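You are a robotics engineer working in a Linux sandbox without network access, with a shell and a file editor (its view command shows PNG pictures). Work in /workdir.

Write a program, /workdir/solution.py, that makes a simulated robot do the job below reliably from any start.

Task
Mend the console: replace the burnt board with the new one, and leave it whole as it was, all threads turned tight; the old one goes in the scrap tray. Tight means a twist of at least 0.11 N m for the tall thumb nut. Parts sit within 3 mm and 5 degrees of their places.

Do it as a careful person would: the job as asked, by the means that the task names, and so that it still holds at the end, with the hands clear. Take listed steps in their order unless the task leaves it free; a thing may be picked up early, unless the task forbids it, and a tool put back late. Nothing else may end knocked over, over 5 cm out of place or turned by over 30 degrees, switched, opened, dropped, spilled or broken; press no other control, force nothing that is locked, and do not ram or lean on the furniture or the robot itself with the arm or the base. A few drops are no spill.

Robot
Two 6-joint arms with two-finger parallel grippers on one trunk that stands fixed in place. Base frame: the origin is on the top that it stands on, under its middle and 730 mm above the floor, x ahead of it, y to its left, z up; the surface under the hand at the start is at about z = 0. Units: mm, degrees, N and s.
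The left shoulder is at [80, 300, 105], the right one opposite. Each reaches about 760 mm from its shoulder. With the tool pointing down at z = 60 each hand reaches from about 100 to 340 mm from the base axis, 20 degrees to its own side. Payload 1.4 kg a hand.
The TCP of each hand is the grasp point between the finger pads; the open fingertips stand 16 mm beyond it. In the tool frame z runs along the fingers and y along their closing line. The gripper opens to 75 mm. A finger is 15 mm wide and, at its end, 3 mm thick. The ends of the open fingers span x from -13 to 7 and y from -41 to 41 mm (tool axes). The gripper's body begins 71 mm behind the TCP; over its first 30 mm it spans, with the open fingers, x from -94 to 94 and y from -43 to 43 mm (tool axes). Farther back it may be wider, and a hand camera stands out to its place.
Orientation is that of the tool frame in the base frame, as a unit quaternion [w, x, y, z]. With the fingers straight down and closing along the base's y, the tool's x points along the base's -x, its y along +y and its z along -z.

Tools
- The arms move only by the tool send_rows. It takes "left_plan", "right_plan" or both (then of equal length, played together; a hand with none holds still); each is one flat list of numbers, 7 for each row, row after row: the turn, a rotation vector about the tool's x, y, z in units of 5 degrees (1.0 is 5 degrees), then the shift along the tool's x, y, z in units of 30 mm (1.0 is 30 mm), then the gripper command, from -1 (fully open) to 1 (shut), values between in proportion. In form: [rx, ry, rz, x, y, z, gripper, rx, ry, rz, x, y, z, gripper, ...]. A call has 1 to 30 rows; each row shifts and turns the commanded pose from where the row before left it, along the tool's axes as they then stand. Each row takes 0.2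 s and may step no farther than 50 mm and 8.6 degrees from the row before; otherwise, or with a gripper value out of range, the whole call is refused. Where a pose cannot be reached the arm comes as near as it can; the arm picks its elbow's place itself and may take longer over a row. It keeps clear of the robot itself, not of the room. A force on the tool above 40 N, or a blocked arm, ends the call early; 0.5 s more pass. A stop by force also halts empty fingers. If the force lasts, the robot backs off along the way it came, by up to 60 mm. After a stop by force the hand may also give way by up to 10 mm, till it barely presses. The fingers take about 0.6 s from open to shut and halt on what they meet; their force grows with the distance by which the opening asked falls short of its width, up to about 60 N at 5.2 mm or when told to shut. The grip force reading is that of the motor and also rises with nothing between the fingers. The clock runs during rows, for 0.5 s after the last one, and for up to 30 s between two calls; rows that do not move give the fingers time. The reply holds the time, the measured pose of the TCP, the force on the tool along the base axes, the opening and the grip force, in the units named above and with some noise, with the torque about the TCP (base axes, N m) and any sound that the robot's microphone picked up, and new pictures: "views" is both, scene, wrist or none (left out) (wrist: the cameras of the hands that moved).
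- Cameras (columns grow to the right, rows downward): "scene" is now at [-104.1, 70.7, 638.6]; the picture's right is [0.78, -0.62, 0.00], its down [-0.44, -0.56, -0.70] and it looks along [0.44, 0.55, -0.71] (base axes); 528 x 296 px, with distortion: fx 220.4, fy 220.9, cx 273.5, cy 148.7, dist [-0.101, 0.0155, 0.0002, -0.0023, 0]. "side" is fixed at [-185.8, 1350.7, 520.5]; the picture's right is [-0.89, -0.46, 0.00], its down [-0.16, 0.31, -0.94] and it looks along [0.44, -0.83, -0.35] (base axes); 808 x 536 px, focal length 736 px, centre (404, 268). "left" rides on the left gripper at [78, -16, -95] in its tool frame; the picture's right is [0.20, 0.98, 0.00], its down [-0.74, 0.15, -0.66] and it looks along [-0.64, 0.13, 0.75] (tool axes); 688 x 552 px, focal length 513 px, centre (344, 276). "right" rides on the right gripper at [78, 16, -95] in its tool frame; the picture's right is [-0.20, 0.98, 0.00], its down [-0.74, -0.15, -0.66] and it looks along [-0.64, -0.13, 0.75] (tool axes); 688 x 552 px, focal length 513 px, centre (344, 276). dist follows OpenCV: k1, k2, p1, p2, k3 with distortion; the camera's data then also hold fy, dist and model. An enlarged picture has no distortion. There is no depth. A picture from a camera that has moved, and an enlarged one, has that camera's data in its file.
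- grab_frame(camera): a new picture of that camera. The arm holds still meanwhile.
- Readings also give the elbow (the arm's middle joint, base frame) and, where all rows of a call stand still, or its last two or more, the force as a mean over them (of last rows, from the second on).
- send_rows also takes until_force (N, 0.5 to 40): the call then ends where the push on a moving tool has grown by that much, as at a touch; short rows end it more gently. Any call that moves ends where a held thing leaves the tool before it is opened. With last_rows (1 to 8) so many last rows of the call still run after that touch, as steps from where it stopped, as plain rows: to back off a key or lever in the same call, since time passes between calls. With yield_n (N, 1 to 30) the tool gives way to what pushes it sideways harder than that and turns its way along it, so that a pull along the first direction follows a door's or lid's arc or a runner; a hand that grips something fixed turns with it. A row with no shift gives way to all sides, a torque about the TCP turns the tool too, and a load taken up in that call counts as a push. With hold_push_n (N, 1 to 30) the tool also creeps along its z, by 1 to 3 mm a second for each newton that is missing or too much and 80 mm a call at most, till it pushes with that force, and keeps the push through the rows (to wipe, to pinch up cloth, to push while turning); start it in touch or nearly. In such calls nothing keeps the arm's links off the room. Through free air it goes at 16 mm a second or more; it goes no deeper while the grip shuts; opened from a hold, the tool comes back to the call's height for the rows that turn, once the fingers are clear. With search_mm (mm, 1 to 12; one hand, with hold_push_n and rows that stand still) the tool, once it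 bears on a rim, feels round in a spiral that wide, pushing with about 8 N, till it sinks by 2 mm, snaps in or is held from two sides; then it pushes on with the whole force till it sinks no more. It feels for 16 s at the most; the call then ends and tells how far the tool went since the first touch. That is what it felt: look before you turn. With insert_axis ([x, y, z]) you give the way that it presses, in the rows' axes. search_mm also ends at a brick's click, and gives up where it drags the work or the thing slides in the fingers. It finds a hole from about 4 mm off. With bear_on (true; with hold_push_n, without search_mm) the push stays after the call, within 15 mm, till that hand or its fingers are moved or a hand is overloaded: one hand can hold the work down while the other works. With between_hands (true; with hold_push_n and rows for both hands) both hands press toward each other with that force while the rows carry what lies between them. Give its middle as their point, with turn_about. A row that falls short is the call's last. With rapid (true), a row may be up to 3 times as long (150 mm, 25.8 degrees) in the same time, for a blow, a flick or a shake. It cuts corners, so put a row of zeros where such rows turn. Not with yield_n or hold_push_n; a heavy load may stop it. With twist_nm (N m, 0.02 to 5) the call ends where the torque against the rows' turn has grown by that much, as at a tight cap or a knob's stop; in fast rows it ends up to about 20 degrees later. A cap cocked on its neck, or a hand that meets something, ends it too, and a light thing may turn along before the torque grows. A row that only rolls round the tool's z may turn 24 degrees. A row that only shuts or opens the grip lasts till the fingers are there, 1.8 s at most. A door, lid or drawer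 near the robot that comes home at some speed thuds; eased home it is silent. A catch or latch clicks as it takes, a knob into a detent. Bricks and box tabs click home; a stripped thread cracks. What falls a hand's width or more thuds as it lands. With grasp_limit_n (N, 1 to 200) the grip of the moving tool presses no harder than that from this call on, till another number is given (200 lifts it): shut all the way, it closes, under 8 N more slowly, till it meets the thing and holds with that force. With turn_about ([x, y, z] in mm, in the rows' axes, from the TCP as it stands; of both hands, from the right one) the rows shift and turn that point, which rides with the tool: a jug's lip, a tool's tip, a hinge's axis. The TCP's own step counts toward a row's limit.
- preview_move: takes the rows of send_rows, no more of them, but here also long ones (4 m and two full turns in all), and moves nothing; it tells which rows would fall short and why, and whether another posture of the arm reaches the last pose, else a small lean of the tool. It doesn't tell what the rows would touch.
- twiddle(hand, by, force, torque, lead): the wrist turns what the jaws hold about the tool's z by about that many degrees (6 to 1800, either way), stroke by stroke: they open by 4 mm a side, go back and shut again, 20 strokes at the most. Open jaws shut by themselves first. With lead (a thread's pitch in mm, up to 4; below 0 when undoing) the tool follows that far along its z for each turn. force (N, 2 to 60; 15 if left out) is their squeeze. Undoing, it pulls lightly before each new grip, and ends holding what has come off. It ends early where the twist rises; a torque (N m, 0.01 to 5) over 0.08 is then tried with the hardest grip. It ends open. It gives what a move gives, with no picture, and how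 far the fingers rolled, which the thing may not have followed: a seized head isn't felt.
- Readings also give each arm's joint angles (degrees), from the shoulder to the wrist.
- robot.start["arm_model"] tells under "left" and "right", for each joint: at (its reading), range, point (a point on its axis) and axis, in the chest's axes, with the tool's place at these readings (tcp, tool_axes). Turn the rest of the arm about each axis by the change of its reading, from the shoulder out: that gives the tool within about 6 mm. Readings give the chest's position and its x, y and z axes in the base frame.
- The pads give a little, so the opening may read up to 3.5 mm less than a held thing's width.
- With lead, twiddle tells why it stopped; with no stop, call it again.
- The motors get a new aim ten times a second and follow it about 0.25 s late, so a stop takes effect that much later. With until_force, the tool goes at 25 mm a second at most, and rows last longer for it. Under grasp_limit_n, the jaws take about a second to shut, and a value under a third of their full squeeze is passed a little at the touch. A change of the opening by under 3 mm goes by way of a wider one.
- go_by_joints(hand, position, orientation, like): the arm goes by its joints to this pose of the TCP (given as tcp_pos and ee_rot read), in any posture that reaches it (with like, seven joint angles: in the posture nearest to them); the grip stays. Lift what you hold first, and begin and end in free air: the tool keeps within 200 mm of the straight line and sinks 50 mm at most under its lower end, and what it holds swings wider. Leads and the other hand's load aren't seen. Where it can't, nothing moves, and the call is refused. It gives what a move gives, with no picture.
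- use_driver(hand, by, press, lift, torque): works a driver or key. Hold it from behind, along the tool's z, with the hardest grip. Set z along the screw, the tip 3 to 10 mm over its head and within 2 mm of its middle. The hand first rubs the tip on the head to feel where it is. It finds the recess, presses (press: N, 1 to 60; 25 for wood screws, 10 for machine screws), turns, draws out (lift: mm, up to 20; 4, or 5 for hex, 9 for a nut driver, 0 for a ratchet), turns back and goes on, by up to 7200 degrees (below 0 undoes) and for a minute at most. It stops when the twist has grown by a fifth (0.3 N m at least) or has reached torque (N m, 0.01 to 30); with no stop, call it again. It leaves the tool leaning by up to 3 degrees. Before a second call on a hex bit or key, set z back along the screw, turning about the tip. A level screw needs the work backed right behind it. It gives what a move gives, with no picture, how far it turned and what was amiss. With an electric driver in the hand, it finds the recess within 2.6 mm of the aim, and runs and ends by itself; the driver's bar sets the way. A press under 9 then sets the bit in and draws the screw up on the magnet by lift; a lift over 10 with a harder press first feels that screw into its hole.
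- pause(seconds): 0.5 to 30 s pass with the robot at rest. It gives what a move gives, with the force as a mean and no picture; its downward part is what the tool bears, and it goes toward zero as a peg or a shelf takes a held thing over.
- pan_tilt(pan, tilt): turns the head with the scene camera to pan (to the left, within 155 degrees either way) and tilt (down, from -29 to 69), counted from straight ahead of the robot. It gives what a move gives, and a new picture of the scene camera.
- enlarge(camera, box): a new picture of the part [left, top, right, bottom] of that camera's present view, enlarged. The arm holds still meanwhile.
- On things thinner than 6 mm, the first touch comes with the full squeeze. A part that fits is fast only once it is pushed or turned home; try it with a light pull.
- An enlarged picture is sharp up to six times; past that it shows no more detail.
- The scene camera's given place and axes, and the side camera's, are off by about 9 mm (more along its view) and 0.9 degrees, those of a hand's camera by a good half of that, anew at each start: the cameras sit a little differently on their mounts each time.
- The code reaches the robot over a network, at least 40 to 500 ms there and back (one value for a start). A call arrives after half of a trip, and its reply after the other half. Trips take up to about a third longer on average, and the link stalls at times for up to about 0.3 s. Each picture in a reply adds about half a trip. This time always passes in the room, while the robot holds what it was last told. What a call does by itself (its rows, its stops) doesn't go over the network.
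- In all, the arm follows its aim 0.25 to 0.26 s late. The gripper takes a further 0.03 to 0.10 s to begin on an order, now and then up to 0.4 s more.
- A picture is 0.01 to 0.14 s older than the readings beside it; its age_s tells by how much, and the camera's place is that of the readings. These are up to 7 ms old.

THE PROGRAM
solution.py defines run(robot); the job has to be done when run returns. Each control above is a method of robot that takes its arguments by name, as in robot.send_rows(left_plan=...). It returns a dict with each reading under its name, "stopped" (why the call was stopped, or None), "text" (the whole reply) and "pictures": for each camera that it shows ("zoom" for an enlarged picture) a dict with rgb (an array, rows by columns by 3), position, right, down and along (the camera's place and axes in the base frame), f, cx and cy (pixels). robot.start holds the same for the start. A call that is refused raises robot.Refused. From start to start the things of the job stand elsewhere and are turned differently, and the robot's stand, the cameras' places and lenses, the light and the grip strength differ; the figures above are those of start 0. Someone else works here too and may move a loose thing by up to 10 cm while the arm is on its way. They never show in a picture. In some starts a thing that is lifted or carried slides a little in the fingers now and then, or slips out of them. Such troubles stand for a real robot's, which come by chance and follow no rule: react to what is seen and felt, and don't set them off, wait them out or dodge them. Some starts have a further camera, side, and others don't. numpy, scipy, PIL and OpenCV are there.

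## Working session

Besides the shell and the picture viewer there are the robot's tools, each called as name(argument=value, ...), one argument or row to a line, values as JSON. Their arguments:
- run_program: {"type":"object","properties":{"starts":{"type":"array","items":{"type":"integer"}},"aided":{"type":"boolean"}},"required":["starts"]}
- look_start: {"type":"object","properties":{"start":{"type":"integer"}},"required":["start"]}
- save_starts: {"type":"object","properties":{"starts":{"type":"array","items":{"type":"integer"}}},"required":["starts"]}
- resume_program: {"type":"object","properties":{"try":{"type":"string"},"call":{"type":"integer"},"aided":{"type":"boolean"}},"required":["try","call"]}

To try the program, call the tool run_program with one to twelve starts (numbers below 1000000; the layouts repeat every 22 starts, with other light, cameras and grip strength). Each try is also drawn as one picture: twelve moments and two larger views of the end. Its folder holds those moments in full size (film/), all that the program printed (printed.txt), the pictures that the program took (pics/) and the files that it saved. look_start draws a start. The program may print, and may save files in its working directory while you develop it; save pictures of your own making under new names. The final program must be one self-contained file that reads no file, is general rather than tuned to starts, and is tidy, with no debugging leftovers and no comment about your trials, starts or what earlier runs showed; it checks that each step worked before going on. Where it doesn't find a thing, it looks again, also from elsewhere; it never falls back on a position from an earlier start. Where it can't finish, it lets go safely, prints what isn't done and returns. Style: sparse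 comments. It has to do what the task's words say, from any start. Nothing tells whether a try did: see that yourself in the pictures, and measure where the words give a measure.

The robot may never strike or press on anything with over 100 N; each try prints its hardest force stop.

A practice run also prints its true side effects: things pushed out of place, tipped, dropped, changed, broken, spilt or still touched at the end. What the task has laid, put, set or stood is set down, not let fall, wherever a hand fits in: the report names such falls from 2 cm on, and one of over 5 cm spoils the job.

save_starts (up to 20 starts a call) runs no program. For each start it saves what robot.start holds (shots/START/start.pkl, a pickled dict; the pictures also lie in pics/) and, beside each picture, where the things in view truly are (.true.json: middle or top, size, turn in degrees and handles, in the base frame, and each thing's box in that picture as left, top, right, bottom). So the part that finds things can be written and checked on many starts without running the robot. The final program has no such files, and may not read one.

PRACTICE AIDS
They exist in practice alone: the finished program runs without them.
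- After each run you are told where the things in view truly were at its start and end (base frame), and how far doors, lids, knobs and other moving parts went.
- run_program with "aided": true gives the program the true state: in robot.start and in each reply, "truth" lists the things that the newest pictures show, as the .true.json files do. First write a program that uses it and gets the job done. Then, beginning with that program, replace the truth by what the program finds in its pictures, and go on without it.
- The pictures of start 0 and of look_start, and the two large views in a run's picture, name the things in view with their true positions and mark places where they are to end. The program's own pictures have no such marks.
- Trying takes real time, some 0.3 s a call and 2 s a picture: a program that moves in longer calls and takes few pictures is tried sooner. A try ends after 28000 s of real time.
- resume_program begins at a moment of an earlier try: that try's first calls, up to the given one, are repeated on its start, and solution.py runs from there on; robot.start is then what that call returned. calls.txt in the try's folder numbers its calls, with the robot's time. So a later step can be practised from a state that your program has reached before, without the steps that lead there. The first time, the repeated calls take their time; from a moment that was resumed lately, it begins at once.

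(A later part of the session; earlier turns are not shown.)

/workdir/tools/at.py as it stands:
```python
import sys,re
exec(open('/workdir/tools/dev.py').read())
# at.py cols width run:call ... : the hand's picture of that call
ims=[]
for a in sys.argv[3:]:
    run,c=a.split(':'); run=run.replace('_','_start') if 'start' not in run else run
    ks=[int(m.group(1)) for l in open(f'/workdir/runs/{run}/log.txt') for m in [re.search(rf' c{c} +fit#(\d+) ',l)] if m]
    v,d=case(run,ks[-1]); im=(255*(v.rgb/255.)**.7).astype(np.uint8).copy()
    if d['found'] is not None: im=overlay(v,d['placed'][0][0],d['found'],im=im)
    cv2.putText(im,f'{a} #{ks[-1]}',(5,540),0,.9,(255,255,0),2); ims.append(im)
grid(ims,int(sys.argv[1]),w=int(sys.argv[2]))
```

run_program(
  starts=[146,147,148,149,150,151,152,153,154,155,156,157],
)

```text
start 146: the program ran to its end; ended at 2588 s after 593 calls; force stops 0; side effects: none; picture: runs/027_start146/film.png
truly, at the start (base frame, mm): console base middle [390.0, 235.0, 21.0], turned -114.0 degrees; new board middle [241.0, 268.0, 14.0], turned 155.0 degrees; top shell middle [390.0, 235.0, 47.0], turned -114.0 degrees; game cartridge middle [411.0, 225.0, 57.0], turned -114.0 degrees; scrap tray top [257.0, 467.0, 10.0], turned 79.0 degrees; project mat middle [365.0, 370.0, 6.0], turned -90.0 degrees; orange t-shirt middle [436.0, -117.0, 32.0], its own corners (two of the hem, then the upper outer ends) [[440.0, -196.0, 1.0], [432.0, -124.0, 1.0], [534.0, -68.0, 1.0], [359.0, -172.0, 1.0]], the middle of its top edge [458.0, -33.0, 5.0], 20% lying open; console leaflet middle [647.0, 277.0, 133.0], turned -90.0 degrees; scrap tray middle [257.0, 467.0, 17.0], turned 79.0 degrees
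truly, at the end (base frame, mm): console base middle [389.0, 235.0, 21.0], turned -114.0 degrees; new board middle [241.0, 268.0, 14.0], turned 155.0 degrees; tall thumb nut middle [484.0, 165.0, 17.0], turned -108.0 degrees; top shell middle [433.0, 492.0, 23.0], turned -82.0 degrees; game cartridge middle [332.0, 78.0, 45.0], turned 165.0 degrees; burnt board middle [312.0, 431.0, 27.0], turned -101.0 degrees; scrap tray top [257.0, 467.0, 10.0], turned 79.0 degrees; scrap tray middle [257.0, 467.0, 17.0], turned 79.0 degrees; orange t-shirt middle [436.0, -117.0, 32.0], its own corners (two of the hem, then the upper outer ends) [[440.0, -196.0, 1.0], [432.0, -124.0, 1.0], [534.0, -68.0, 1.0], [359.0, -172.0, 1.0]], the middle of its top edge [458.0, -33.0, 5.0], 20% lying open; project mat middle [365.0, 370.0, 6.0], turned -90.0 degrees
Stopped because the fingers do not get hold of the burnt board. Not done: put the burnt board in the scrap tray; fit the new board; turn the thumb nut tight; put the top shell on; put the cartridge in; take the hands away.

start 147: the program ran to its end; ended at 1637 s after 826 calls; force stops 0; side effects: none; picture: runs/027_start147/film.png
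truly, at the start (base frame, mm): console base middle [429.0, 298.0, 21.0], turned -86.0 degrees; new board middle [259.0, 167.0, 14.0], turned -51.0 degrees; top shell middle [429.0, 298.0, 47.0], turned -86.0 degrees; game cartridge middle [453.0, 300.0, 57.0], turned -86.0 degrees; scrap tray top [261.0, 324.0, 10.0], turned 74.0 degrees; orange t-shirt middle [436.0, -217.0, 32.0], its own corners (two of the hem, then the upper outer ends) [[440.0, -296.0, 1.0], [432.0, -224.0, 1.0], [534.0, -168.0, 1.0], [359.0, -272.0, 1.0]], the middle of its top edge [458.0, -133.0, 5.0], 20% lying open; project mat middle [358.0, 269.0, 6.0], turned -89.0 degrees; scrap tray middle [261.0, 324.0, 17.0], turned 74.0 degrees; console leaflet middle [634.0, 207.0, 133.0], turned -90.0 degrees
truly, at the end (base frame, mm): console base middle [429.0, 297.0, 21.0], turned -85.0 degrees; new board middle [399.0, 333.0, 28.0], turned -85.0 degrees; top shell middle [429.0, 297.0, 47.0], turned -85.0 degrees; game cartridge middle [453.0, 299.0, 57.0], turned -85.0 degrees; burnt board middle [266.0, 329.0, 18.0], turned -101.0 degrees; scrap tray top [261.0, 324.0, 10.0], turned 75.0 degrees; orange t-shirt middle [436.0, -217.0, 32.0], its own corners (two of the hem, then the upper outer ends) [[440.0, -296.0, 1.0], [432.0, -224.0, 1.0], [534.0, -168.0, 1.0], [359.0, -272.0, 1.0]], the middle of its top edge [458.0, -133.0, 5.0], 20% lying open; scrap tray middle [261.0, 324.0, 17.0], turned 75.0 degrees; project mat middle [358.0, 269.0, 6.0], turned -89.0 degrees

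start 148: the program ran to its end; ended at 1019 s after 674 calls; force stops 0; side effects: none; picture: runs/027_start148/film.png
truly, at the start (base frame, mm): console base middle [374.0, 215.0, 21.0], turned -89.0 degrees; new board middle [412.0, -60.0, 14.0], turned -163.0 degrees; top shell middle [374.0, 215.0, 47.0], turned -89.0 degrees; game cartridge middle [398.0, 216.0, 57.0], turned -89.0 degrees; scrap tray top [250.0, 404.0, 10.0], turned -91.0 degrees; orange t-shirt middle [435.0, -317.0, 32.0], its own corners (two of the hem, then the upper outer ends) [[440.0, -396.0, 1.0], [432.0, -324.0, 1.0], [534.0, -268.0, 1.0], [359.0, -372.0, 1.0]], the middle of its top edge [458.0, -233.0, 5.0], 20% lying open; project mat middle [327.0, 168.0, 6.0], turned -91.0 degrees; scrap tray middle [250.0, 404.0, 17.0], turned -91.0 degrees; console leaflet middle [613.0, 132.0, 133.0], turned -92.0 degrees
truly, at the end (base frame, mm): console base middle [374.0, 216.0, 21.0], turned -89.0 degrees; new board middle [345.0, 253.0, 28.0], turned -89.0 degrees; top shell middle [374.0, 216.0, 47.0], turned -89.0 degrees; game cartridge middle [399.0, 216.0, 57.0], turned -89.0 degrees; burnt board middle [246.0, 409.0, 18.0], turned 88.0 degrees; scrap tray top [250.0, 404.0, 10.0], turned -91.0 degrees; orange t-shirt middle [435.0, -317.0, 32.0], its own corners (two of the hem, then the upper outer ends) [[440.0, -396.0, 1.0], [432.0, -324.0, 1.0], [534.0, -268.0, 1.0], [359.0, -372.0, 1.0]], the middle of its top edge [458.0, -233.0, 5.0], 20% lying open; scrap tray middle [250.0, 404.0, 17.0], turned -91.0 degrees; project mat middle [327.0, 169.0, 6.0], turned -91.0 degrees

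start 149: the program ran to its end; ended at 836 s after 458 calls; force stops 0; side effects: none; picture: runs/027_start149/film.png
truly, at the start (base frame, mm): console base middle [357.0, 231.0, 21.0], turned -128.0 degrees; new board middle [401.0, -15.0, 14.0], turned -139.0 degrees; top shell middle [357.0, 231.0, 47.0], turned -128.0 degrees; game cartridge middle [376.0, 216.0, 57.0], turned -128.0 degrees; scrap tray top [275.0, 493.0, 10.0], turned -89.0 degrees; project mat middle [358.0, 259.0, 6.0], turned -89.0 degrees; orange t-shirt middle [436.0, -217.0, 32.0], its own corners (two of the hem, then the upper outer ends) [[440.0, -296.0, 1.0], [432.0, -224.0, 1.0], [534.0, -168.0, 1.0], [359.0, -272.0, 1.0]], the middle of its top edge [458.0, -133.0, 5.0], 20% lying open; console leaflet middle [639.0, 297.0, 133.0], turned -91.0 degrees; scrap tray middle [275.0, 493.0, 17.0], turned -89.0 degrees
truly, at the end (base frame, mm): console base middle [357.0, 232.0, 21.0], turned -128.0 degrees; new board middle [401.0, -15.0, 14.0], turned -139.0 degrees; tall thumb nut middle [328.0, 285.0, 26.0], turned -68.0 degrees; top shell middle [223.0, 52.0, 23.0], turned 135.0 degrees; game cartridge middle [448.0, 393.0, 45.0], turned -68.0 degrees; burnt board middle [360.0, 279.0, 28.0], turned -128.0 degrees; scrap tray top [275.0, 493.0, 10.0], turned -89.0 degrees; orange t-shirt middle [436.0, -217.0, 32.0], its own corners (two of the hem, then the upper outer ends) [[440.0, -296.0, 1.0], [432.0, -224.0, 1.0], [534.0, -168.0, 1.0], [359.0, -272.0, 1.0]], the middle of its top edge [458.0, -133.0, 5.0], 20% lying open; scrap tray middle [275.0, 493.0, 17.0], turned -89.0 degrees; project mat middle [358.0, 260.0, 6.0], turned -89.0 degrees
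Stopped because the fingers do not get hold of the thumb nut. Not done: undo the thumb nut; put the burnt board in the scrap tray; fit the new board; turn the thumb nut tight; put the top shell on; put the cartridge in; take the hands away.

start 150: the program ran to its end; ended at 1347 s after 788 calls; force stops 3, the hardest at 47 N; side effects: none; picture: runs/027_start150/film.png
truly, at the start (base frame, mm): console base middle [333.0, 278.0, 21.0], turned -127.0 degrees; new board middle [422.0, 95.0, 14.0], turned -53.0 degrees; top shell middle [333.0, 278.0, 47.0], turned -127.0 degrees; game cartridge middle [352.0, 264.0, 57.0], turned -127.0 degrees; scrap tray top [349.0, 512.0, 10.0], turned 69.0 degrees; project mat middle [365.0, 370.0, 6.0], turned -90.0 degrees; orange t-shirt middle [436.0, -117.0, 32.0], its own corners (two of the hem, then the upper outer ends) [[440.0, -196.0, 1.0], [432.0, -124.0, 1.0], [534.0, -68.0, 1.0], [359.0, -172.0, 1.0]], the middle of its top edge [458.0, -33.0, 5.0], 20% lying open; scrap tray middle [349.0, 512.0, 17.0], turned 69.0 degrees; console leaflet middle [639.0, 381.0, 133.0], turned -90.0 degrees
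truly, at the end (base frame, mm): console base middle [333.0, 278.0, 21.0], turned -126.0 degrees; new board middle [334.0, 325.0, 28.0], turned -126.0 degrees; top shell middle [333.0, 278.0, 47.0], turned -126.0 degrees; game cartridge middle [353.0, 263.0, 57.0], turned -126.0 degrees; burnt board middle [354.0, 475.0, 18.0], turned -111.0 degrees; scrap tray top [345.0, 508.0, 10.0], turned 70.0 degrees; scrap tray middle [345.0, 508.0, 17.0], turned 70.0 degrees; orange t-shirt middle [436.0, -117.0, 32.0], its own corners (two of the hem, then the upper outer ends) [[440.0, -196.0, 1.0], [432.0, -124.0, 1.0], [534.0, -68.0, 1.0], [359.0, -172.0, 1.0]], the middle of its top edge [458.0, -33.0, 5.0], 20% lying open; project mat middle [365.0, 370.0, 6.0], turned -90.0 degrees

start 151: the program ran to its end; ended at 1026 s after 621 calls; force stops 0; side effects: none; picture: runs/027_start151/film.png
truly, at the start (base frame, mm): console base middle [402.0, 251.0, 21.0], turned -124.0 degrees; new board middle [431.0, 57.0, 14.0], turned -146.0 degrees; top shell middle [402.0, 251.0, 47.0], turned -124.0 degrees; game cartridge middle [422.0, 238.0, 57.0], turned -124.0 degrees; scrap tray top [329.0, 488.0, 10.0], turned -26.0 degrees; project mat middle [365.0, 370.0, 6.0], turned -90.0 degrees; orange t-shirt middle [436.0, -117.0, 32.0], its own corners (two of the hem, then the upper outer ends) [[440.0, -196.0, 1.0], [432.0, -124.0, 1.0], [534.0, -68.0, 1.0], [359.0, -172.0, 1.0]], the middle of its top edge [458.0, -33.0, 5.0], 20% lying open; scrap tray middle [329.0, 488.0, 17.0], turned -26.0 degrees; console leaflet middle [642.0, 334.0, 133.0], turned -90.0 degrees
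truly, at the end (base frame, mm): console base middle [402.0, 251.0, 21.0], turned -124.0 degrees; new board middle [399.0, 299.0, 28.0], turned -124.0 degrees; top shell middle [402.0, 251.0, 47.0], turned -124.0 degrees; game cartridge middle [422.0, 238.0, 57.0], turned -124.0 degrees; burnt board middle [341.0, 497.0, 18.0], turned 150.0 degrees; scrap tray top [333.0, 496.0, 10.0], turned -26.0 degrees; orange t-shirt middle [436.0, -117.0, 32.0], its own corners (two of the hem, then the upper outer ends) [[440.0, -196.0, 1.0], [432.0, -124.0, 1.0], [534.0, -68.0, 1.0], [359.0, -172.0, 1.0]], the middle of its top edge [458.0, -33.0, 5.0], 20% lying open; scrap tray middle [333.0, 496.0, 17.0], turned -26.0 degrees; project mat middle [365.0, 370.0, 6.0], turned -90.0 degrees

start 152: the program ran to its end; ended at 1328 s after 504 calls; force stops 0; side effects: none; picture: runs/027_start152/film.png
truly, at the start (base frame, mm): console base middle [363.0, 229.0, 21.0], turned -88.0 degrees; new board middle [286.0, -108.0, 14.0], turned 85.0 degrees; top shell middle [363.0, 229.0, 47.0], turned -88.0 degrees; game cartridge middle [387.0, 230.0, 57.0], turned -88.0 degrees; scrap tray top [201.0, 244.0, 10.0], turned 108.0 degrees; orange t-shirt middle [386.0, -267.0, 32.0], its own corners (two of the hem, then the upper outer ends) [[390.0, -346.0, 1.0], [382.0, -274.0, 1.0], [484.0, -218.0, 1.0], [309.0, -322.0, 1.0]], the middle of its top edge [408.0, -183.0, 5.0], 20% lying open; project mat middle [310.0, 211.0, 6.0], turned -90.0 degrees; console leaflet middle [590.0, 201.0, 133.0], turned -91.0 degrees; scrap tray middle [201.0, 244.0, 17.0], turned 108.0 degrees
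truly, at the end (base frame, mm): console base middle [363.0, 229.0, 21.0], turned -88.0 degrees; new board middle [289.0, -101.0, 14.0], turned 80.0 degrees; tall thumb nut middle [257.0, 190.0, 15.0], turned 51.0 degrees; top shell middle [362.0, 430.0, 23.0], turned 8.0 degrees; game cartridge middle [378.0, 64.0, 45.0], turned -8.0 degrees; burnt board middle [334.0, 266.0, 28.0], turned -88.0 degrees; scrap tray top [188.0, 252.0, 10.0], turned 98.0 degrees; orange t-shirt middle [386.0, -267.0, 32.0], its own corners (two of the hem, then the upper outer ends) [[390.0, -346.0, 1.0], [382.0, -274.0, 1.0], [484.0, -218.0, 1.0], [309.0, -322.0, 1.0]], the middle of its top edge [408.0, -183.0, 5.0], 20% lying open; scrap tray middle [188.0, 252.0, 17.0], turned 98.0 degrees; project mat middle [310.0, 211.0, 6.0], turned -90.0 degrees
Stopped because the fingers do not get hold of the thumb nut. Not done: undo the thumb nut; put the burnt board in the scrap tray; fit the new board; turn the thumb nut tight; put the top shell on; put the cartridge in; take the hands away.

start 153: the program crashed; ended at 544 s after 315 calls; force stops 0; side effects: none; picture: runs/027_start153/film.png
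truly, at the start (base frame, mm): console base middle [409.0, 293.0, 21.0], turned -117.0 degrees; new board middle [463.0, 127.0, 14.0], turned -116.0 degrees; top shell middle [409.0, 293.0, 47.0], turned -117.0 degrees; game cartridge middle [431.0, 282.0, 57.0], turned -117.0 degrees; scrap tray top [285.0, 505.0, 10.0], turned -90.0 degrees; project mat middle [365.0, 270.0, 6.0], turned -90.0 degrees; orange t-shirt middle [436.0, -217.0, 32.0], its own corners (two of the hem, then the upper outer ends) [[440.0, -296.0, 1.0], [432.0, -224.0, 1.0], [534.0, -168.0, 1.0], [359.0, -272.0, 1.0]], the middle of its top edge [458.0, -133.0, 5.0], 20% lying open; console leaflet middle [648.0, 266.0, 133.0], turned -91.0 degrees; scrap tray middle [285.0, 505.0, 17.0], turned -90.0 degrees
truly, at the end (base frame, mm): console base middle [410.0, 294.0, 21.0], turned -117.0 degrees; new board middle [401.0, 340.0, 28.0], turned -117.0 degrees; tall thumb nut middle [464.0, 405.0, 17.0], turned -27.0 degrees; top shell middle [326.0, 57.0, 23.0], turned 123.0 degrees; game cartridge middle [272.0, 332.0, 45.0], turned -117.0 degrees; burnt board middle [291.0, 507.0, 18.0], turned -91.0 degrees; scrap tray top [285.0, 505.0, 10.0], turned -90.0 degrees; orange t-shirt middle [436.0, -217.0, 32.0], its own corners (two of the hem, then the upper outer ends) [[440.0, -296.0, 1.0], [432.0, -224.0, 1.0], [534.0, -168.0, 1.0], [359.0, -272.0, 1.0]], the middle of its top edge [458.0, -133.0, 5.0], 20% lying open; scrap tray middle [285.0, 505.0, 17.0], turned -90.0 degrees; project mat middle [365.0, 270.0, 6.0], turned -90.0 degrees; console leaflet middle [648.0, 266.0, 133.0], turned -91.0 degrees
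Traceback (most recent call last):
  File "solution.py", line 1839, in run
    try: _run(spy)
         ~~~~^^^^^
  File "solution.py", line 1706, in run
    trouble = job.attempt(step)
  File "solution.py", line 1684, in attempt
    step()
    ~~~~^^
  File "solution.py", line 1814, in g
    try: f()
         ~^^
  File "solution.py", line 1626, in fasten
    self.start_nut()
    ~~~~~~~~~~~~~~^^
  File "solution.py", line 1613, in start_nut
    self.grab(nut)
    ~~~~~~~~~^^^^^
  File "solution.py", line 1269, in grab
    elif self.take(self.left, thing, hold):
         ~~~~~~~~~^^^^^^^^^^^^^^^^^^^^^^^^
  File "solution.py", line 1250, in take
    if not self.sighted(arm, thing, grasp(42)):
           ~~~~~~~~~~~~^^^^^^^^^^^^^^^^^^^^^^^
  File "solution.py", line 1131, in sighted
    self.hunt(arm, mark)
    ~~~~~~~~~^^^^^^^^^^^
  File "solution.py", line 1786, in g
    say(' >',n,*[getattr(x,'name',getattr(x,'hand','')) for x in a]); return f(self,*a,**k)
                                                                             ~^^^^^^^^^^^^^
  File "solution.py", line 1121, in hunt
    if self.scan(arm, thing) if loose else self.see(arm, thing, reach=150) is not None:
       ~~~~~~~~~^^^^^^^^^^^^
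  File "solution.py", line 1736, in g
    r=f(self,*a,**k); show(self,r,*a,**k); return r
  File "solution.py", line 1104, in scan
    return self.see(arm, thing, view) is not None
           ~~~~~~~~^^^^^^^^^^^^^^^^^^
  File "solution.py", line 1736, in g
    r=f(self,*a,**k); show(self,r,*a,**k); return r
                      ~~~~^^^^^^^^^^^^^^^
  File "solution.py", line 1778, in <lambda>
    wrapm(Bench,'see',lambda s,r,arm,thing,*a,**k:say('  see',thing.name,P(thing.pose),f'tilt {tilt_of(thing.pose):.0f}'*thing.askew,None if r is None else round(r,1),'bend',arm.bend[:2]))
                                                                                       ~~~~~~~~~~~~~~~~~~~~~~~~~~~~~~~~~^~~~~~~~~~~~
TypeError: can't multiply sequence by non-int of type 'numpy.bool'

start 154: the program ran to its end; ended at 1178 s after 728 calls; force stops 0; side effects: none; picture: runs/027_start154/film.png
truly, at the start (base frame, mm): console base middle [401.0, 313.0, 21.0], turned -91.0 degrees; new board middle [389.0, 117.0, 14.0], turned -124.0 degrees; top shell middle [401.0, 313.0, 47.0], turned -91.0 degrees; game cartridge middle [425.0, 312.0, 57.0], turned -91.0 degrees; scrap tray top [267.0, 598.0, 10.0], turned -91.0 degrees; project mat middle [342.0, 361.0, 6.0], turned -91.0 degrees; orange t-shirt middle [436.0, -117.0, 32.0], its own corners (two of the hem, then the upper outer ends) [[440.0, -196.0, 1.0], [432.0, -124.0, 1.0], [534.0, -68.0, 1.0], [359.0, -172.0, 1.0]], the middle of its top edge [458.0, -33.0, 5.0], 20% lying open; console leaflet middle [625.0, 384.0, 133.0], turned -89.0 degrees; project mat middle [395.0, 280.0, -122.0], turned -90.0 degrees; scrap tray middle [267.0, 598.0, 17.0], turned -91.0 degrees; project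 mat middle [395.0, 280.0, -247.0], turned -90.0 degrees
truly, at the end (base frame, mm): console base middle [400.0, 313.0, 21.0], turned -91.0 degrees; new board middle [373.0, 352.0, 28.0], turned -91.0 degrees; top shell middle [400.0, 313.0, 47.0], turned -91.0 degrees; game cartridge middle [424.0, 313.0, 57.0], turned -91.0 degrees; scrap tray top [267.0, 598.0, 10.0], turned -91.0 degrees; scrap tray middle [267.0, 598.0, 17.0], turned -91.0 degrees; orange t-shirt middle [436.0, -117.0, 32.0], its own corners (two of the hem, then the upper outer ends) [[440.0, -196.0, 1.0], [432.0, -124.0, 1.0], [534.0, -68.0, 1.0], [359.0, -172.0, 1.0]], the middle of its top edge [458.0, -33.0, 5.0], 20% lying open; project mat middle [342.0, 362.0, 6.0], turned -91.0 degrees; project mat middle [395.0, 280.0, -122.0], turned -90.0 degrees; console leaflet middle [625.0, 384.0, 133.0], turned -89.0 degrees

start 155: the program ran to its end; ended at 1064 s after 651 calls; force stops 0; side effects: none; picture: runs/027_start155/film.png
truly, at the start (base frame, mm): console base middle [351.0, 295.0, 21.0], turned -132.0 degrees; new board middle [444.0, 133.0, 14.0], turned -73.0 degrees; top shell middle [351.0, 295.0, 47.0], turned -132.0 degrees; game cartridge middle [369.0, 278.0, 57.0], turned -132.0 degrees; scrap tray top [312.0, 520.0, 10.0], turned 107.0 degrees; project mat middle [355.0, 362.0, 6.0], turned -89.0 degrees; orange t-shirt middle [436.0, -117.0, 32.0], its own corners (two of the hem, then the upper outer ends) [[440.0, -196.0, 1.0], [432.0, -124.0, 1.0], [534.0, -68.0, 1.0], [359.0, -172.0, 1.0]], the middle of its top edge [458.0, -33.0, 5.0], 20% lying open; console leaflet middle [646.0, 349.0, 133.0], turned -89.0 degrees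; scrap tray middle [312.0, 520.0, 17.0], turned 107.0 degrees
truly, at the end (base frame, mm): console base middle [350.0, 296.0, 21.0], turned -131.0 degrees; new board middle [355.0, 343.0, 28.0], turned -131.0 degrees; top shell middle [350.0, 296.0, 47.0], turned -131.0 degrees; game cartridge middle [368.0, 281.0, 57.0], turned -131.0 degrees; burnt board middle [318.0, 487.0, 18.0], turned -150.0 degrees; scrap tray top [312.0, 520.0, 10.0], turned 107.0 degrees; scrap tray middle [312.0, 520.0, 17.0], turned 107.0 degrees; orange t-shirt middle [436.0, -117.0, 32.0], its own corners (two of the hem, then the upper outer ends) [[440.0, -196.0, 1.0], [432.0, -124.0, 1.0], [534.0, -68.0, 1.0], [359.0, -172.0, 1.0]], the middle of its top edge [458.0, -33.0, 5.0], 20% lying open; project mat middle [355.0, 362.0, 6.0], turned -89.0 degrees

start 156: the program ran to its end; ended at 1066 s after 721 calls; force stops 0; side effects: none; picture: runs/027_start156/film.png
truly, at the start (base frame, mm): console base middle [411.0, 226.0, 21.0], turned -63.0 degrees; new board middle [302.0, -21.0, 14.0], turned 106.0 degrees; top shell middle [411.0, 226.0, 47.0], turned -63.0 degrees; game cartridge middle [432.0, 237.0, 57.0], turned -63.0 degrees; scrap tray top [285.0, 505.0, 10.0], turned -90.0 degrees; project mat middle [365.0, 270.0, 6.0], turned -90.0 degrees; orange t-shirt middle [436.0, -217.0, 32.0], its own corners (two of the hem, then the upper outer ends) [[440.0, -296.0, 1.0], [432.0, -224.0, 1.0], [534.0, -168.0, 1.0], [359.0, -272.0, 1.0]], the middle of its top edge [458.0, -133.0, 5.0], 20% lying open; console leaflet middle [645.0, 285.0, 133.0], turned -91.0 degrees; scrap tray middle [285.0, 505.0, 17.0], turned -90.0 degrees
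truly, at the end (base frame, mm): console base middle [411.0, 227.0, 21.0], turned -64.0 degrees; new board middle [301.0, -21.0, 14.0], turned 118.0 degrees; tall thumb nut middle [385.0, 234.0, 31.0], turned 37.0 degrees; top shell middle [240.0, 160.0, 23.0], turned -63.0 degrees; game cartridge middle [434.0, 450.0, 45.0], turned -63.0 degrees; burnt board middle [369.0, 248.0, 28.0], turned -64.0 degrees; scrap tray top [285.0, 505.0, 10.0], turned -90.0 degrees; orange t-shirt middle [436.0, -217.0, 32.0], its own corners (two of the hem, then the upper outer ends) [[440.0, -296.0, 1.0], [432.0, -224.0, 1.0], [534.0, -168.0, 1.0], [359.0, -272.0, 1.0]], the middle of its top edge [458.0, -133.0, 5.0], 20% lying open; scrap tray middle [285.0, 505.0, 17.0], turned -90.0 degrees; project mat middle [365.0, 270.0, 6.0], turned -90.0 degrees
Stopped because the hand does not find the thumb nut. Not done: undo the thumb nut; put the burnt board in the scrap tray; fit the new board; turn the thumb nut tight; put the top shell on; put the cartridge in; take the hands away.

start 157: the program ran to its end; ended at 1278 s after 655 calls; force stops 0; side effects: none; picture: runs/027_start157/film.png
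truly, at the start (base frame, mm): console base middle [353.0, 234.0, 21.0], turned -72.0 degrees; new board middle [318.0, -76.0, 14.0], turned -51.0 degrees; top shell middle [353.0, 234.0, 47.0], turned -72.0 degrees; game cartridge middle [375.0, 241.0, 57.0], turned -72.0 degrees; scrap tray top [269.0, 498.0, 10.0], turned -93.0 degrees; project mat middle [338.0, 260.0, 6.0], turned -93.0 degrees; orange t-shirt middle [436.0, -217.0, 32.0], its own corners (two of the hem, then the upper outer ends) [[440.0, -296.0, 1.0], [432.0, -224.0, 1.0], [534.0, -168.0, 1.0], [359.0, -272.0, 1.0]], the middle of its top edge [458.0, -133.0, 5.0], 20% lying open; console leaflet middle [638.0, 240.0, 133.0], turned -88.0 degrees; scrap tray middle [269.0, 498.0, 17.0], turned -93.0 degrees
truly, at the end (base frame, mm): console base middle [352.0, 233.0, 21.0], turned -71.0 degrees; new board middle [313.0, 260.0, 28.0], turned -71.0 degrees; top shell middle [352.0, 233.0, 47.0], turned -71.0 degrees; game cartridge middle [375.0, 241.0, 57.0], turned -71.0 degrees; burnt board middle [269.0, 500.0, 18.0], turned 83.0 degrees; scrap tray top [269.0, 498.0, 10.0], turned -93.0 degrees; orange t-shirt middle [436.0, -217.0, 32.0], its own corners (two of the hem, then the upper outer ends) [[440.0, -296.0, 1.0], [432.0, -224.0, 1.0], [534.0, -168.0, 1.0], [359.0, -272.0, 1.0]], the middle of its top edge [458.0, -133.0, 5.0], 20% lying open; scrap tray middle [269.0, 498.0, 17.0], turned -93.0 degrees; project mat middle [338.0, 260.0, 6.0], turned -93.0 degrees
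```

```bash
cd /workdir; sed -i "s/\*thing.askew,None/*bool(thing.askew),None/" tools/hooks.py; python3 tools/digest.py 027 | cut -c1-330; for s in 146; do grep -E "TROUBLE|INJECTED|SCAN|PINCH|PLACE|CLASP|STEP|> hunt" runs/027_start$s/log.txt | cut -c1-200 | sed -n 1,70p; done
```

```text
027_146 2587.8 feel {} regrip {3: 10} F (11, 3) tw 0 [] hunt {2: 1, 3: 2, 4: 52} none {4: 59} 2:top shell has slipped from the fingers 3:thumb nut has slipped from the fingers 4:burnt board has slipped from the fingers 4:fingers do not get hold of the burnt board
027_147 1636.9 feel {5: 1, 6: 2, 7: 1, 8: 1} regrip {3: 10, 6: 10} F (13, 7) tw 6 [0.2, 0.24, 0.31] boar:0.6/0.7 None:None nut:0.8/0.4 shel:3.7/-0.1 cart:1.0/0.6 hunt {2: 1, 3: 1, 4: 2, 5: 2, 6: 4, 7: 1} none {6: 3} 2:top shell has slipped from the fingers 3:thumb nut has slipped from the fingers 4:burnt board has slipped from t
027_148 1018.8 feel {5: 1, 6: 1, 7: 1, 8: 1} regrip {3: 10, 6: 10} F (15, 7) tw 6 [0.22, 0.26, 0.29] boar:0.7/-0.3 nut:0.3/0.7 shel:2.5/1.7 cart:0.6/0.2 hunt {2: 1, 3: 1, 4: 1, 5: 1, 6: 3, 7: 1} 2:top shell has slipped from the fingers 3:thumb nut has slipped from the fingers 4:burnt board has slipped from the fingers 5:new boar
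027_149 836.0 feel {} regrip {3: 10} F (10, 3) tw 0 [] hunt {2: 1, 3: 38} none {3: 60} 2:top shell has slipped from the fingers 3:thumb nut has slipped from the fingers 3:fingers do not get hold of the thumb nut 3:fingers do not get hold of the thumb nut
027_150 1347.2 feel {5: 1, 6: 1, 7: 1, 8: 1} regrip {3: 10, 6: 10} F (40, 3) tw 9 [0.22, 0.25, 0.26] boar:0.7/0.5 nut:0.6/0.3 shel:0.1/0.4 cart:0.4/-0.5 hunt {2: 1, 3: 2, 4: 1, 5: 1, 6: 4, 7: 1} none {3: 5} 2:top shell has slipped from the fingers 3:thumb nut has slipped from the fingers 3:ped in row 1 (left hand): the force on 
027_151 1025.7 feel {5: 1, 6: 1, 7: 1, 8: 1} regrip {3: 10, 6: 10} F (23, 4) tw 10 [0.2, 0.28, 0.31] boar:1.0/0.5 nut:0.3/0.6 shel:0.6/0.3 cart:0.8/-0.6 hunt {2: 1, 3: 1, 4: 1, 5: 2, 6: 1, 7: 1} 2:top shell has slipped from the fingers 3:thumb nut has slipped from the fingers 4:burnt board has slipped from the fingers 5:new boar
027_152 1327.7 feel {} regrip {3: 10} F (29, 3) tw 0 [] hunt {2: 1, 3: 13} none {2: 2, 3: 32} 2:top shell has slipped from the fingers 3:thumb nut has slipped from the fingers 3:hand does not find the thumb nut 3:hand does not find the thumb nut
   0.0 c0 STEP 0 find the parts
  13.8 c11  > hunt left top shell
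  33.9 c22 STEP 1 take the cartridge out
  51.7 c32   PLACE cartridge [330.   75.    6.  167.2] tilt 0 lean 0
  67.3 c43 STEP 2 take the top shell off
  78.9 c52   PLACE top shell [435.  480.    6.  -92.7] tilt 0 lean 0
  78.9 c52 INJECTED drop top shell 13 20
  83.7 c54 TROUBLE the top shell has slipped from the fingers ['set_aside', 'put_aside', 'set_down', 'travel', 'travel', 'go', 'spoilt', 'play']
  86.4 c56  > hunt left top shell
  89.9 c58   SCAN top shell True tilt 10 dir 59 [437.2 348.4  41.6]
  89.9 c58 STEP 2 take the top shell off
 101.9 c67   PLACE top shell [435.  495.    6.  -80.3] tilt 0 lean 0
 117.7 c79 STEP 3 undo the thumb nut
 331.7 c185   PLACE thumb nut [300.  345.    6.   93.8] tilt 0 lean 0
 331.7 c185 INJECTED drop thumb nut 7 9
 335.8 c187 TROUBLE the thumb nut has slipped from the fingers ['unscrew', 'put_aside', 'set_down', 'travel', 'travel', 'go', 'spoilt', 'play']
 338.6 c189  > hunt left thumb nut
 342.6 c191   SCAN thumb nut False tilt 0 dir 0 [311.5 335.4  17. ]
 348.0 c193   SCAN thumb nut True tilt 78 dir 150 [337.3 315.5  11.8]
 348.0 c193 STEP 3 undo the thumb nut
 348.0 c194   PINCH thumb nut (array([329.7, 319.6,  25.6, -29. , -25.1,  13.9]), 'w 18.4 theta 48 room 2.3', array([-4.4,  0.2, 15.5]))
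 362.9 c200   CLASP thumb nut True False 18.4
 365.2 c202   PLACE thumb nut [479.6 163.8   6.7  73.1] tilt 6 lean 42
 388.0 c216  > hunt left thumb nut
 394.0 c218   SCAN thumb nut True tilt 0 dir 87 [482.3 168.3  18.7]
 394.0 c218 STEP 4 put the burnt board in the scrap tray
 394.0 c218  > hunt left scrap tray
 412.6 c232 INJECTED drop burnt board 15 17
 418.1 c234 TROUBLE the burnt board has slipped from the fingers ['scrap', 'find', '<genexpr>', 'sighted', 'travel', 'travel', 'go', 'spoilt', 'play']
 420.9 c236  > hunt left burnt board
 423.8 c238   SCAN burnt board False tilt 0 dir -0 [275.4 466.5  13.8]
 437.4 c240   SCAN burnt board True tilt 54 dir -9 [313.8 436.8  27.8]
 437.4 c240 STEP 4 put the burnt board in the scrap tray
 437.4 c240  > hunt left scrap tray
 452.8 c242   PINCH burnt board (array([310.8, 434.7,  35.3, -31.3,  -0. ,  -0. ]), 'w 61.6 theta 54 room 3.9', array([2.6, 0.5, 4.2]))
 461.9 c247   PINCH burnt board (array([304.4, 430.6,  39.3, -30.6,   0. ,   0. ]), 'w 61.6 theta 51 room 7.8', array([ 2.5, -2.8,  6.4]))
 464.4 c249  > hunt left burnt board
 468.1 c251   SCAN burnt board False tilt 51 dir -10 [307.6 432.6  28. ]
 482.6 c253   SCAN burnt board True tilt 54 dir -11 [312.9 434.6  27.8]
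 482.6 c253   PINCH burnt board (array([309.5, 432.7,  38.1, -30.9,   0. ,  -0. ]), 'w 61.6 theta 54 room 6.9', array([ 2.4, -2.1,  5.5]))
 494.4 c255  > hunt left burnt board
 498.4 c257   SCAN burnt board True tilt 52 dir -9 [309.8 434.9  28.8]
 498.4 c257   PINCH burnt board (array([313. , 434.5,  29.1,  -8.8,   0. ,  -0. ]), 'w 60.0 theta 52 room 5.0', array([-0. ,  9.6,  4.2]))
 513.6 c259  > hunt left burnt board
 516.7 c261   SCAN burnt board False tilt 52 dir -9 [309.8 434.9  28.8]
 530.7 c263   SCAN burnt board True tilt 54 dir -10 [313.3 435.2  28.1]
 530.7 c263   PINCH burnt board (array([308.4, 436. ,  38.9,  -8.7,  -0. ,   0. ]), 'w 60.1 theta 54 room 8.0', array([-0. , -3.6,  4.3]))
 542.4 c265  > hunt left burnt board
 545.5 c267   SCAN burnt board False tilt 54 dir -10 [313.3 435.2  28.1]
 560.3 c269   SCAN burnt board True tilt 54 dir -9 [313.3 434.2  29.3]
 560.3 c269   PINCH burnt board (array([313.1, 434.3,  35.6,  -8.9,  -0. ,   0. ]), 'w 60.0 theta 54 room 12.2', array([-0. ,  2.9,  5.5]))
 585.5 c276   PINCH burnt board (array([306.7, 432.3,  32.4,  -7.9,   0. ,  -0. ]), 'w 60.1 theta 52 room 6.3', array([-0. ,  4.3,  3.4]))
 588.1 c278  > hunt left burnt board
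 591.3 c280   SCAN burnt board True tilt 52 dir -10 [309.4 435.6  28. ]
 591.3 c280   PINCH burnt board (array([311.3, 435.5,  29.6,  -8.9,  -0. ,  -0. ]), 'w 60.1 theta 52 room 3.2', array([-0. ,  7.8,  4. ]))
 609.4 c282  > hunt left burnt board
 612.8 c284   SCAN burnt board False tilt 52 dir -10 [309.4 435.6  28. ]
 630.6 c286   SCAN burnt board True tilt 54 dir -10 [312.9 434.5  28.1]
 630.6 c286   PINCH burnt board (array([310.3, 435. ,  36.9,  -9.3,  -0. ,   0. ]), 'w 60.1 theta 54 room 10.1', array([-0. , -0.6,  4.9]))
 654.1 c288  > hunt left burnt board
 657.4 c290   SCAN burnt board False tilt 54 dir -10 [312.9 434.5  28.1]
 675.2 c292   SCAN burnt board True tilt 54 dir -10 [312.9 434.3  28.2]
 675.2 c292   PINCH burnt board (array([307.2, 435.3,  41. ,  -7.9,  -0. ,  -0. ]), 'w 60.0 theta 54 room 6.1', array([-0.1, -5.6,  4.6]))
 699.1 c294  > hunt left burnt board
 702.6 c296   SCAN burnt board True tilt 52 dir -10 [309.2 434.6  29.1]
 702.6 c296   PINCH burnt board (array([298.2, 436.2,  46.6,  -8.8,  -0. ,   0. ]), 'w 60.1 theta 52 room 2.6', array([ -0. , -12.8,   3.7]))
 721.5 c298  > hunt left burnt board
 724.9 c300   SCAN burnt board False tilt 52 dir -10 [309.2 434.6  29.1]
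 745.1 c302   SCAN burnt board True tilt 54 dir -11 [313.2 434.9  28.1]
 745.1 c302   PINCH burnt board (array([310. , 435.7,  32.1,  -6.5,   0. ,   0. ]), 'w 60.0 theta 54 room 7.6', array([-0. ,  2.9,  1.7]))Traceback (most recent call last):
  File "/workdir/tools/digest.py", line 16, in <module>
    print(d[-12:].replace('start',''),l.split()[0],'feel',feel,'regrip',regr,'F',fmax,'tw',len(tw),tw[-3:],*mis,*(['hunt',hunts] if hunts else []),*(['none',none] if none else []),*tr[:4])
                                      ~~~~~~~~~^^^
IndexError: list index out of range
```

```bash
cd /workdir; export OMP_NUM_THREADS=1; sed -i "s/l.split()\[0\],'feel'/(l.split() or ['-'])[0],'feel'/" tools/digest.py; python3 tools/digest.py 027 | cut -c1-230 | tail -5; awk '/ c24[2-9] /' runs/027_start146/log.txt | cut -c1-170 | grep -v "fit#.*0\.[0-9]* \[.*XXX" | head -50; python3 tools/at.py 3 560 027_146:240 027_146:244 027_146:247 027_146:249 027_146:255 027_146:259
```

```text
027_153 - feel {5: 1} regrip {3: 10} F (10, 3) tw 0 [] None:None boar:0.9/0.6 hunt {2: 1, 3: 1, 4: 3, 5: 1, 6: 1} none {4: 2, 6: 1} 2:top shell has slipped from the fingers 3:thumb nut has slipped from the fingers 4:burnt board ha
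027_154 1178.1 feel {5: 1, 6: 1, 7: 1, 8: 1} regrip {3: 10, 6: 10} F (14, 7) tw 7 [0.22, 0.25, 0.27] boar:0.4/0.6 nut:0.4/0.2 shel:0.2/-0.1 cart:0.9/-0.3 hunt {2: 1, 3: 2, 4: 2, 5: 2, 6: 2, 7: 1} none {3: 1} 2:top shell has slippe
027_155 1064.3 feel {5: 1, 6: 1, 7: 1, 8: 1} regrip {3: 10, 6: 10} F (16, 8) tw 6 [0.19, 0.2, 0.25] boar:0.5/0.6 nut:1.1/1.3 shel:2.5/1.7 cart:0.5/-0.5 hunt {2: 1, 3: 1, 4: 1, 5: 2, 6: 2, 7: 1} none {6: 1} 2:top shell has slipped 
027_156 1066.1 feel {} regrip {3: 10} F (11, 3) tw 0 [] hunt {2: 1, 3: 8} none {3: 10} 2:top shell has slipped from the fingers 3:thumb nut has slipped from the fingers 3:hand does not find the thumb nut 3:thumb nut has slipped fr
027_157 1278.1 feel {5: 1, 6: 4, 7: 1, 8: 1} regrip {3: 10, 6: 11} F (15, 8) tw 11 [0.15, 0.23, 0.28] boar:0.8/0.7 nut:0.8/0.4 shel:3.5/0.5 cart:0.0/-0.1 hunt {2: 1, 3: 1, 4: 1, 5: 1, 6: 1, 7: 1} none {6: 1} 2:top shell has slippe
 452.8 c242   see scrap tray [261.4 476.6   6.  -98.9]  10.0 bend [0.2 0.9]
 452.8 c242   PINCH burnt board (array([310.8, 434.7,  35.3, -31.3,  -0. ,  -0. ]), 'w 61.6 theta 54 room 3.9', array([2.6, 0.5, 4.2]))
 458.3 c243     mv go 15 [308.9 434.7  78.6 -31.1   0.8   0.4] err [-1.9 -0.   1.3 -0.3  0.8  0.2] F [0.3 0.7 1. ] M 0.0 gap 74.9
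 458.3 c244   fit#46 burnt board 0.50 [ 5.1 -3.  -4.2  3.   0.2 -0.5]
 458.3 c244   see burnt board [301.6 433.6  23.2 -99. ] tilt 51 7.5 bend [0.2 0.9]
 460.5 c245     mv go 4 [302.9 430.3  48.6 -32.3  -2.4   0.9] err [-1.3 -0.3 -2.8 -0.1  0.5 -0.5] F [2.6 1.4 0.6] M 0.06 gap 74.9
 460.5 c246   fit#47 burnt board NONE
 460.5 c246   see burnt board [301.6 433.6  23.2 -99. ] tilt 51 None bend [0.2 0.9]
 461.9 c247     mv go 1 [307.3 433.   75.3 -32.3  -3.6   0.4] err [ 4.4  2.7  0.7  0.5 -1.2  0. ] F [ 0.4 -0.5 -0.2] M 0.03 gap 74.9
 461.9 c247   PINCH burnt board (array([304.4, 430.6,  39.3, -30.6,   0. ,   0. ]), 'w 61.6 theta 51 room 7.8', array([ 2.5, -2.8,  6.4]))
 464.4 c248     mv go 1 [304.1 432.   81.8 -30.8  -0.5   0.4] err [-0.3  1.4  0.5 -0.3 -0.5 -0.3] F [-2.1 -1.  -1.5] M -0.03 gap 74.9
 464.4 c249   fit#48 burnt board NONE
 464.4 c249   see burnt board [301.6 433.6  23.2 -99. ] tilt 51 None bend [0.2 0.9]
 464.4 c249  > hunt left burnt boardTraceback (most recent call last):
  File "/workdir/tools/at.py", line 8, in <module>
    v,d=case(run,ks[-1]); im=(255*(v.rgb/255.)**.7).astype(np.uint8).copy()
                 ~~^^^^
IndexError: list index out of range
```

View /workdir/view/a.png

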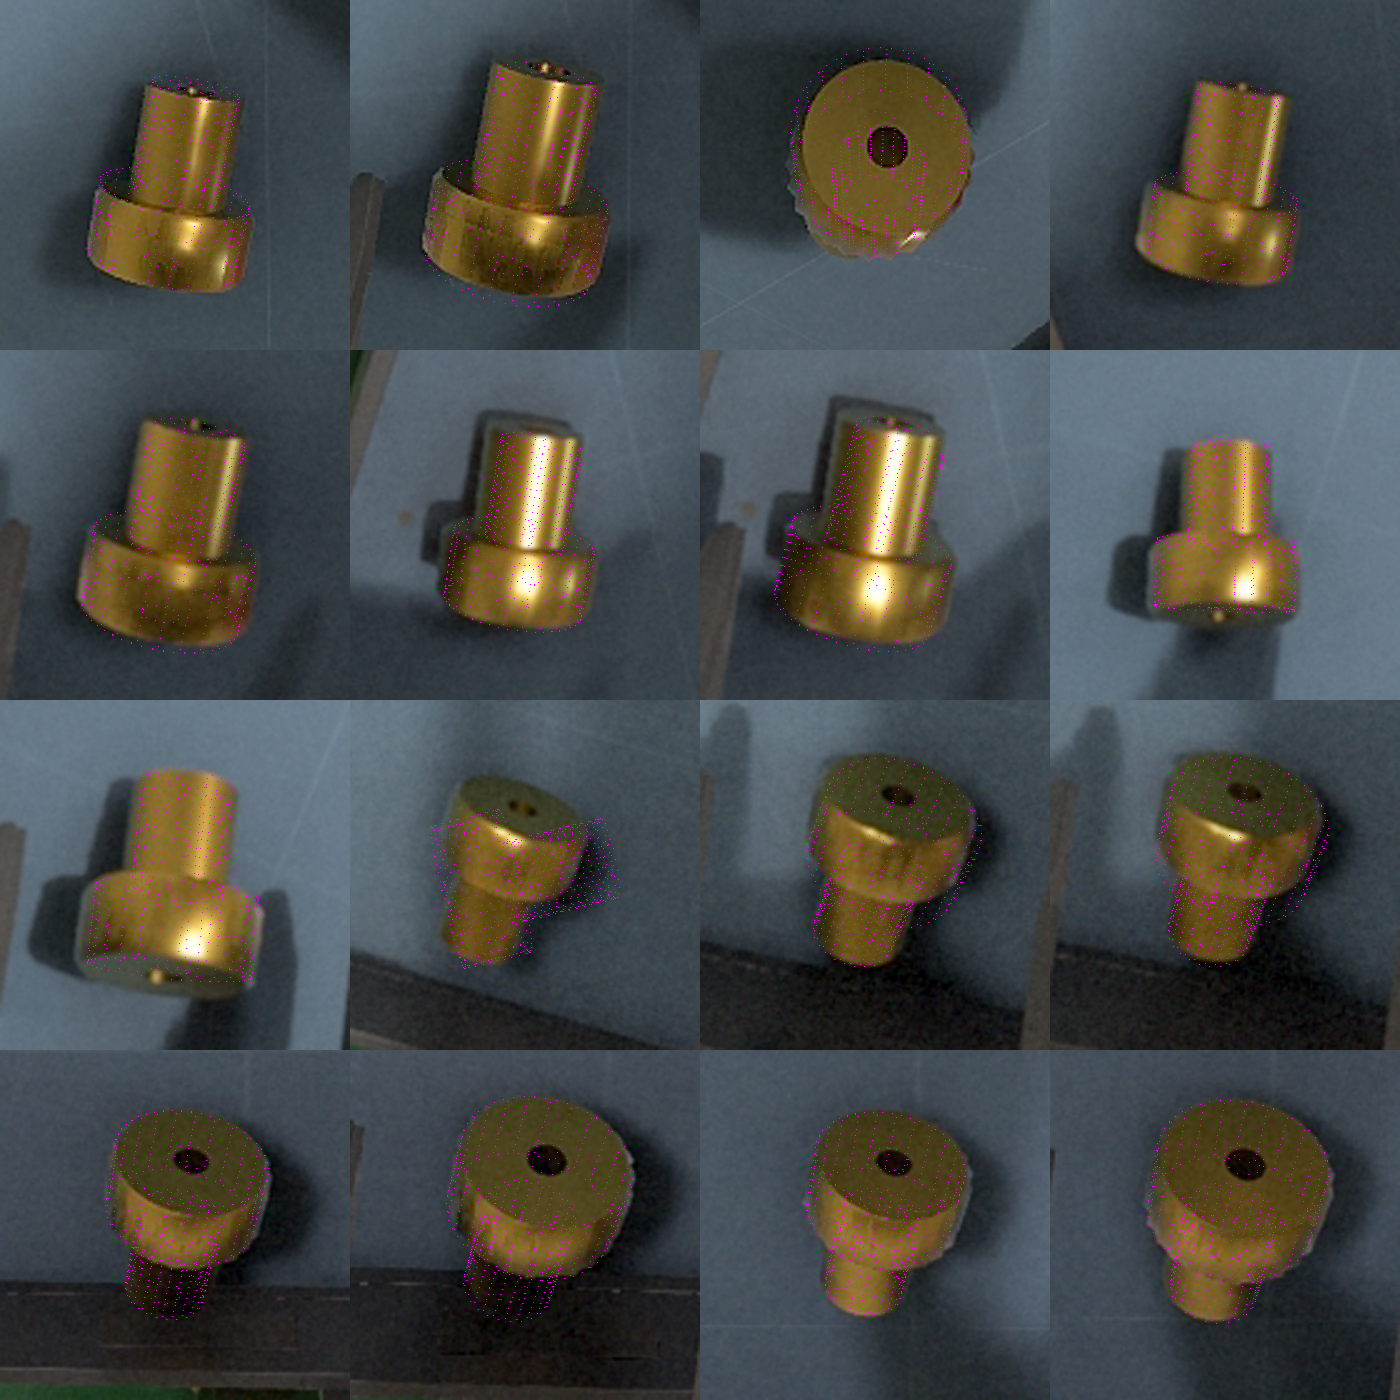

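```bash
cd /workdir; export OMP_NUM_THREADS=1; python3 tools/at.py 3 500 027_146:238 027_146:240 027_146:244 027_146:246 027_146:249 027_146:259
```

```text
(no output)
```

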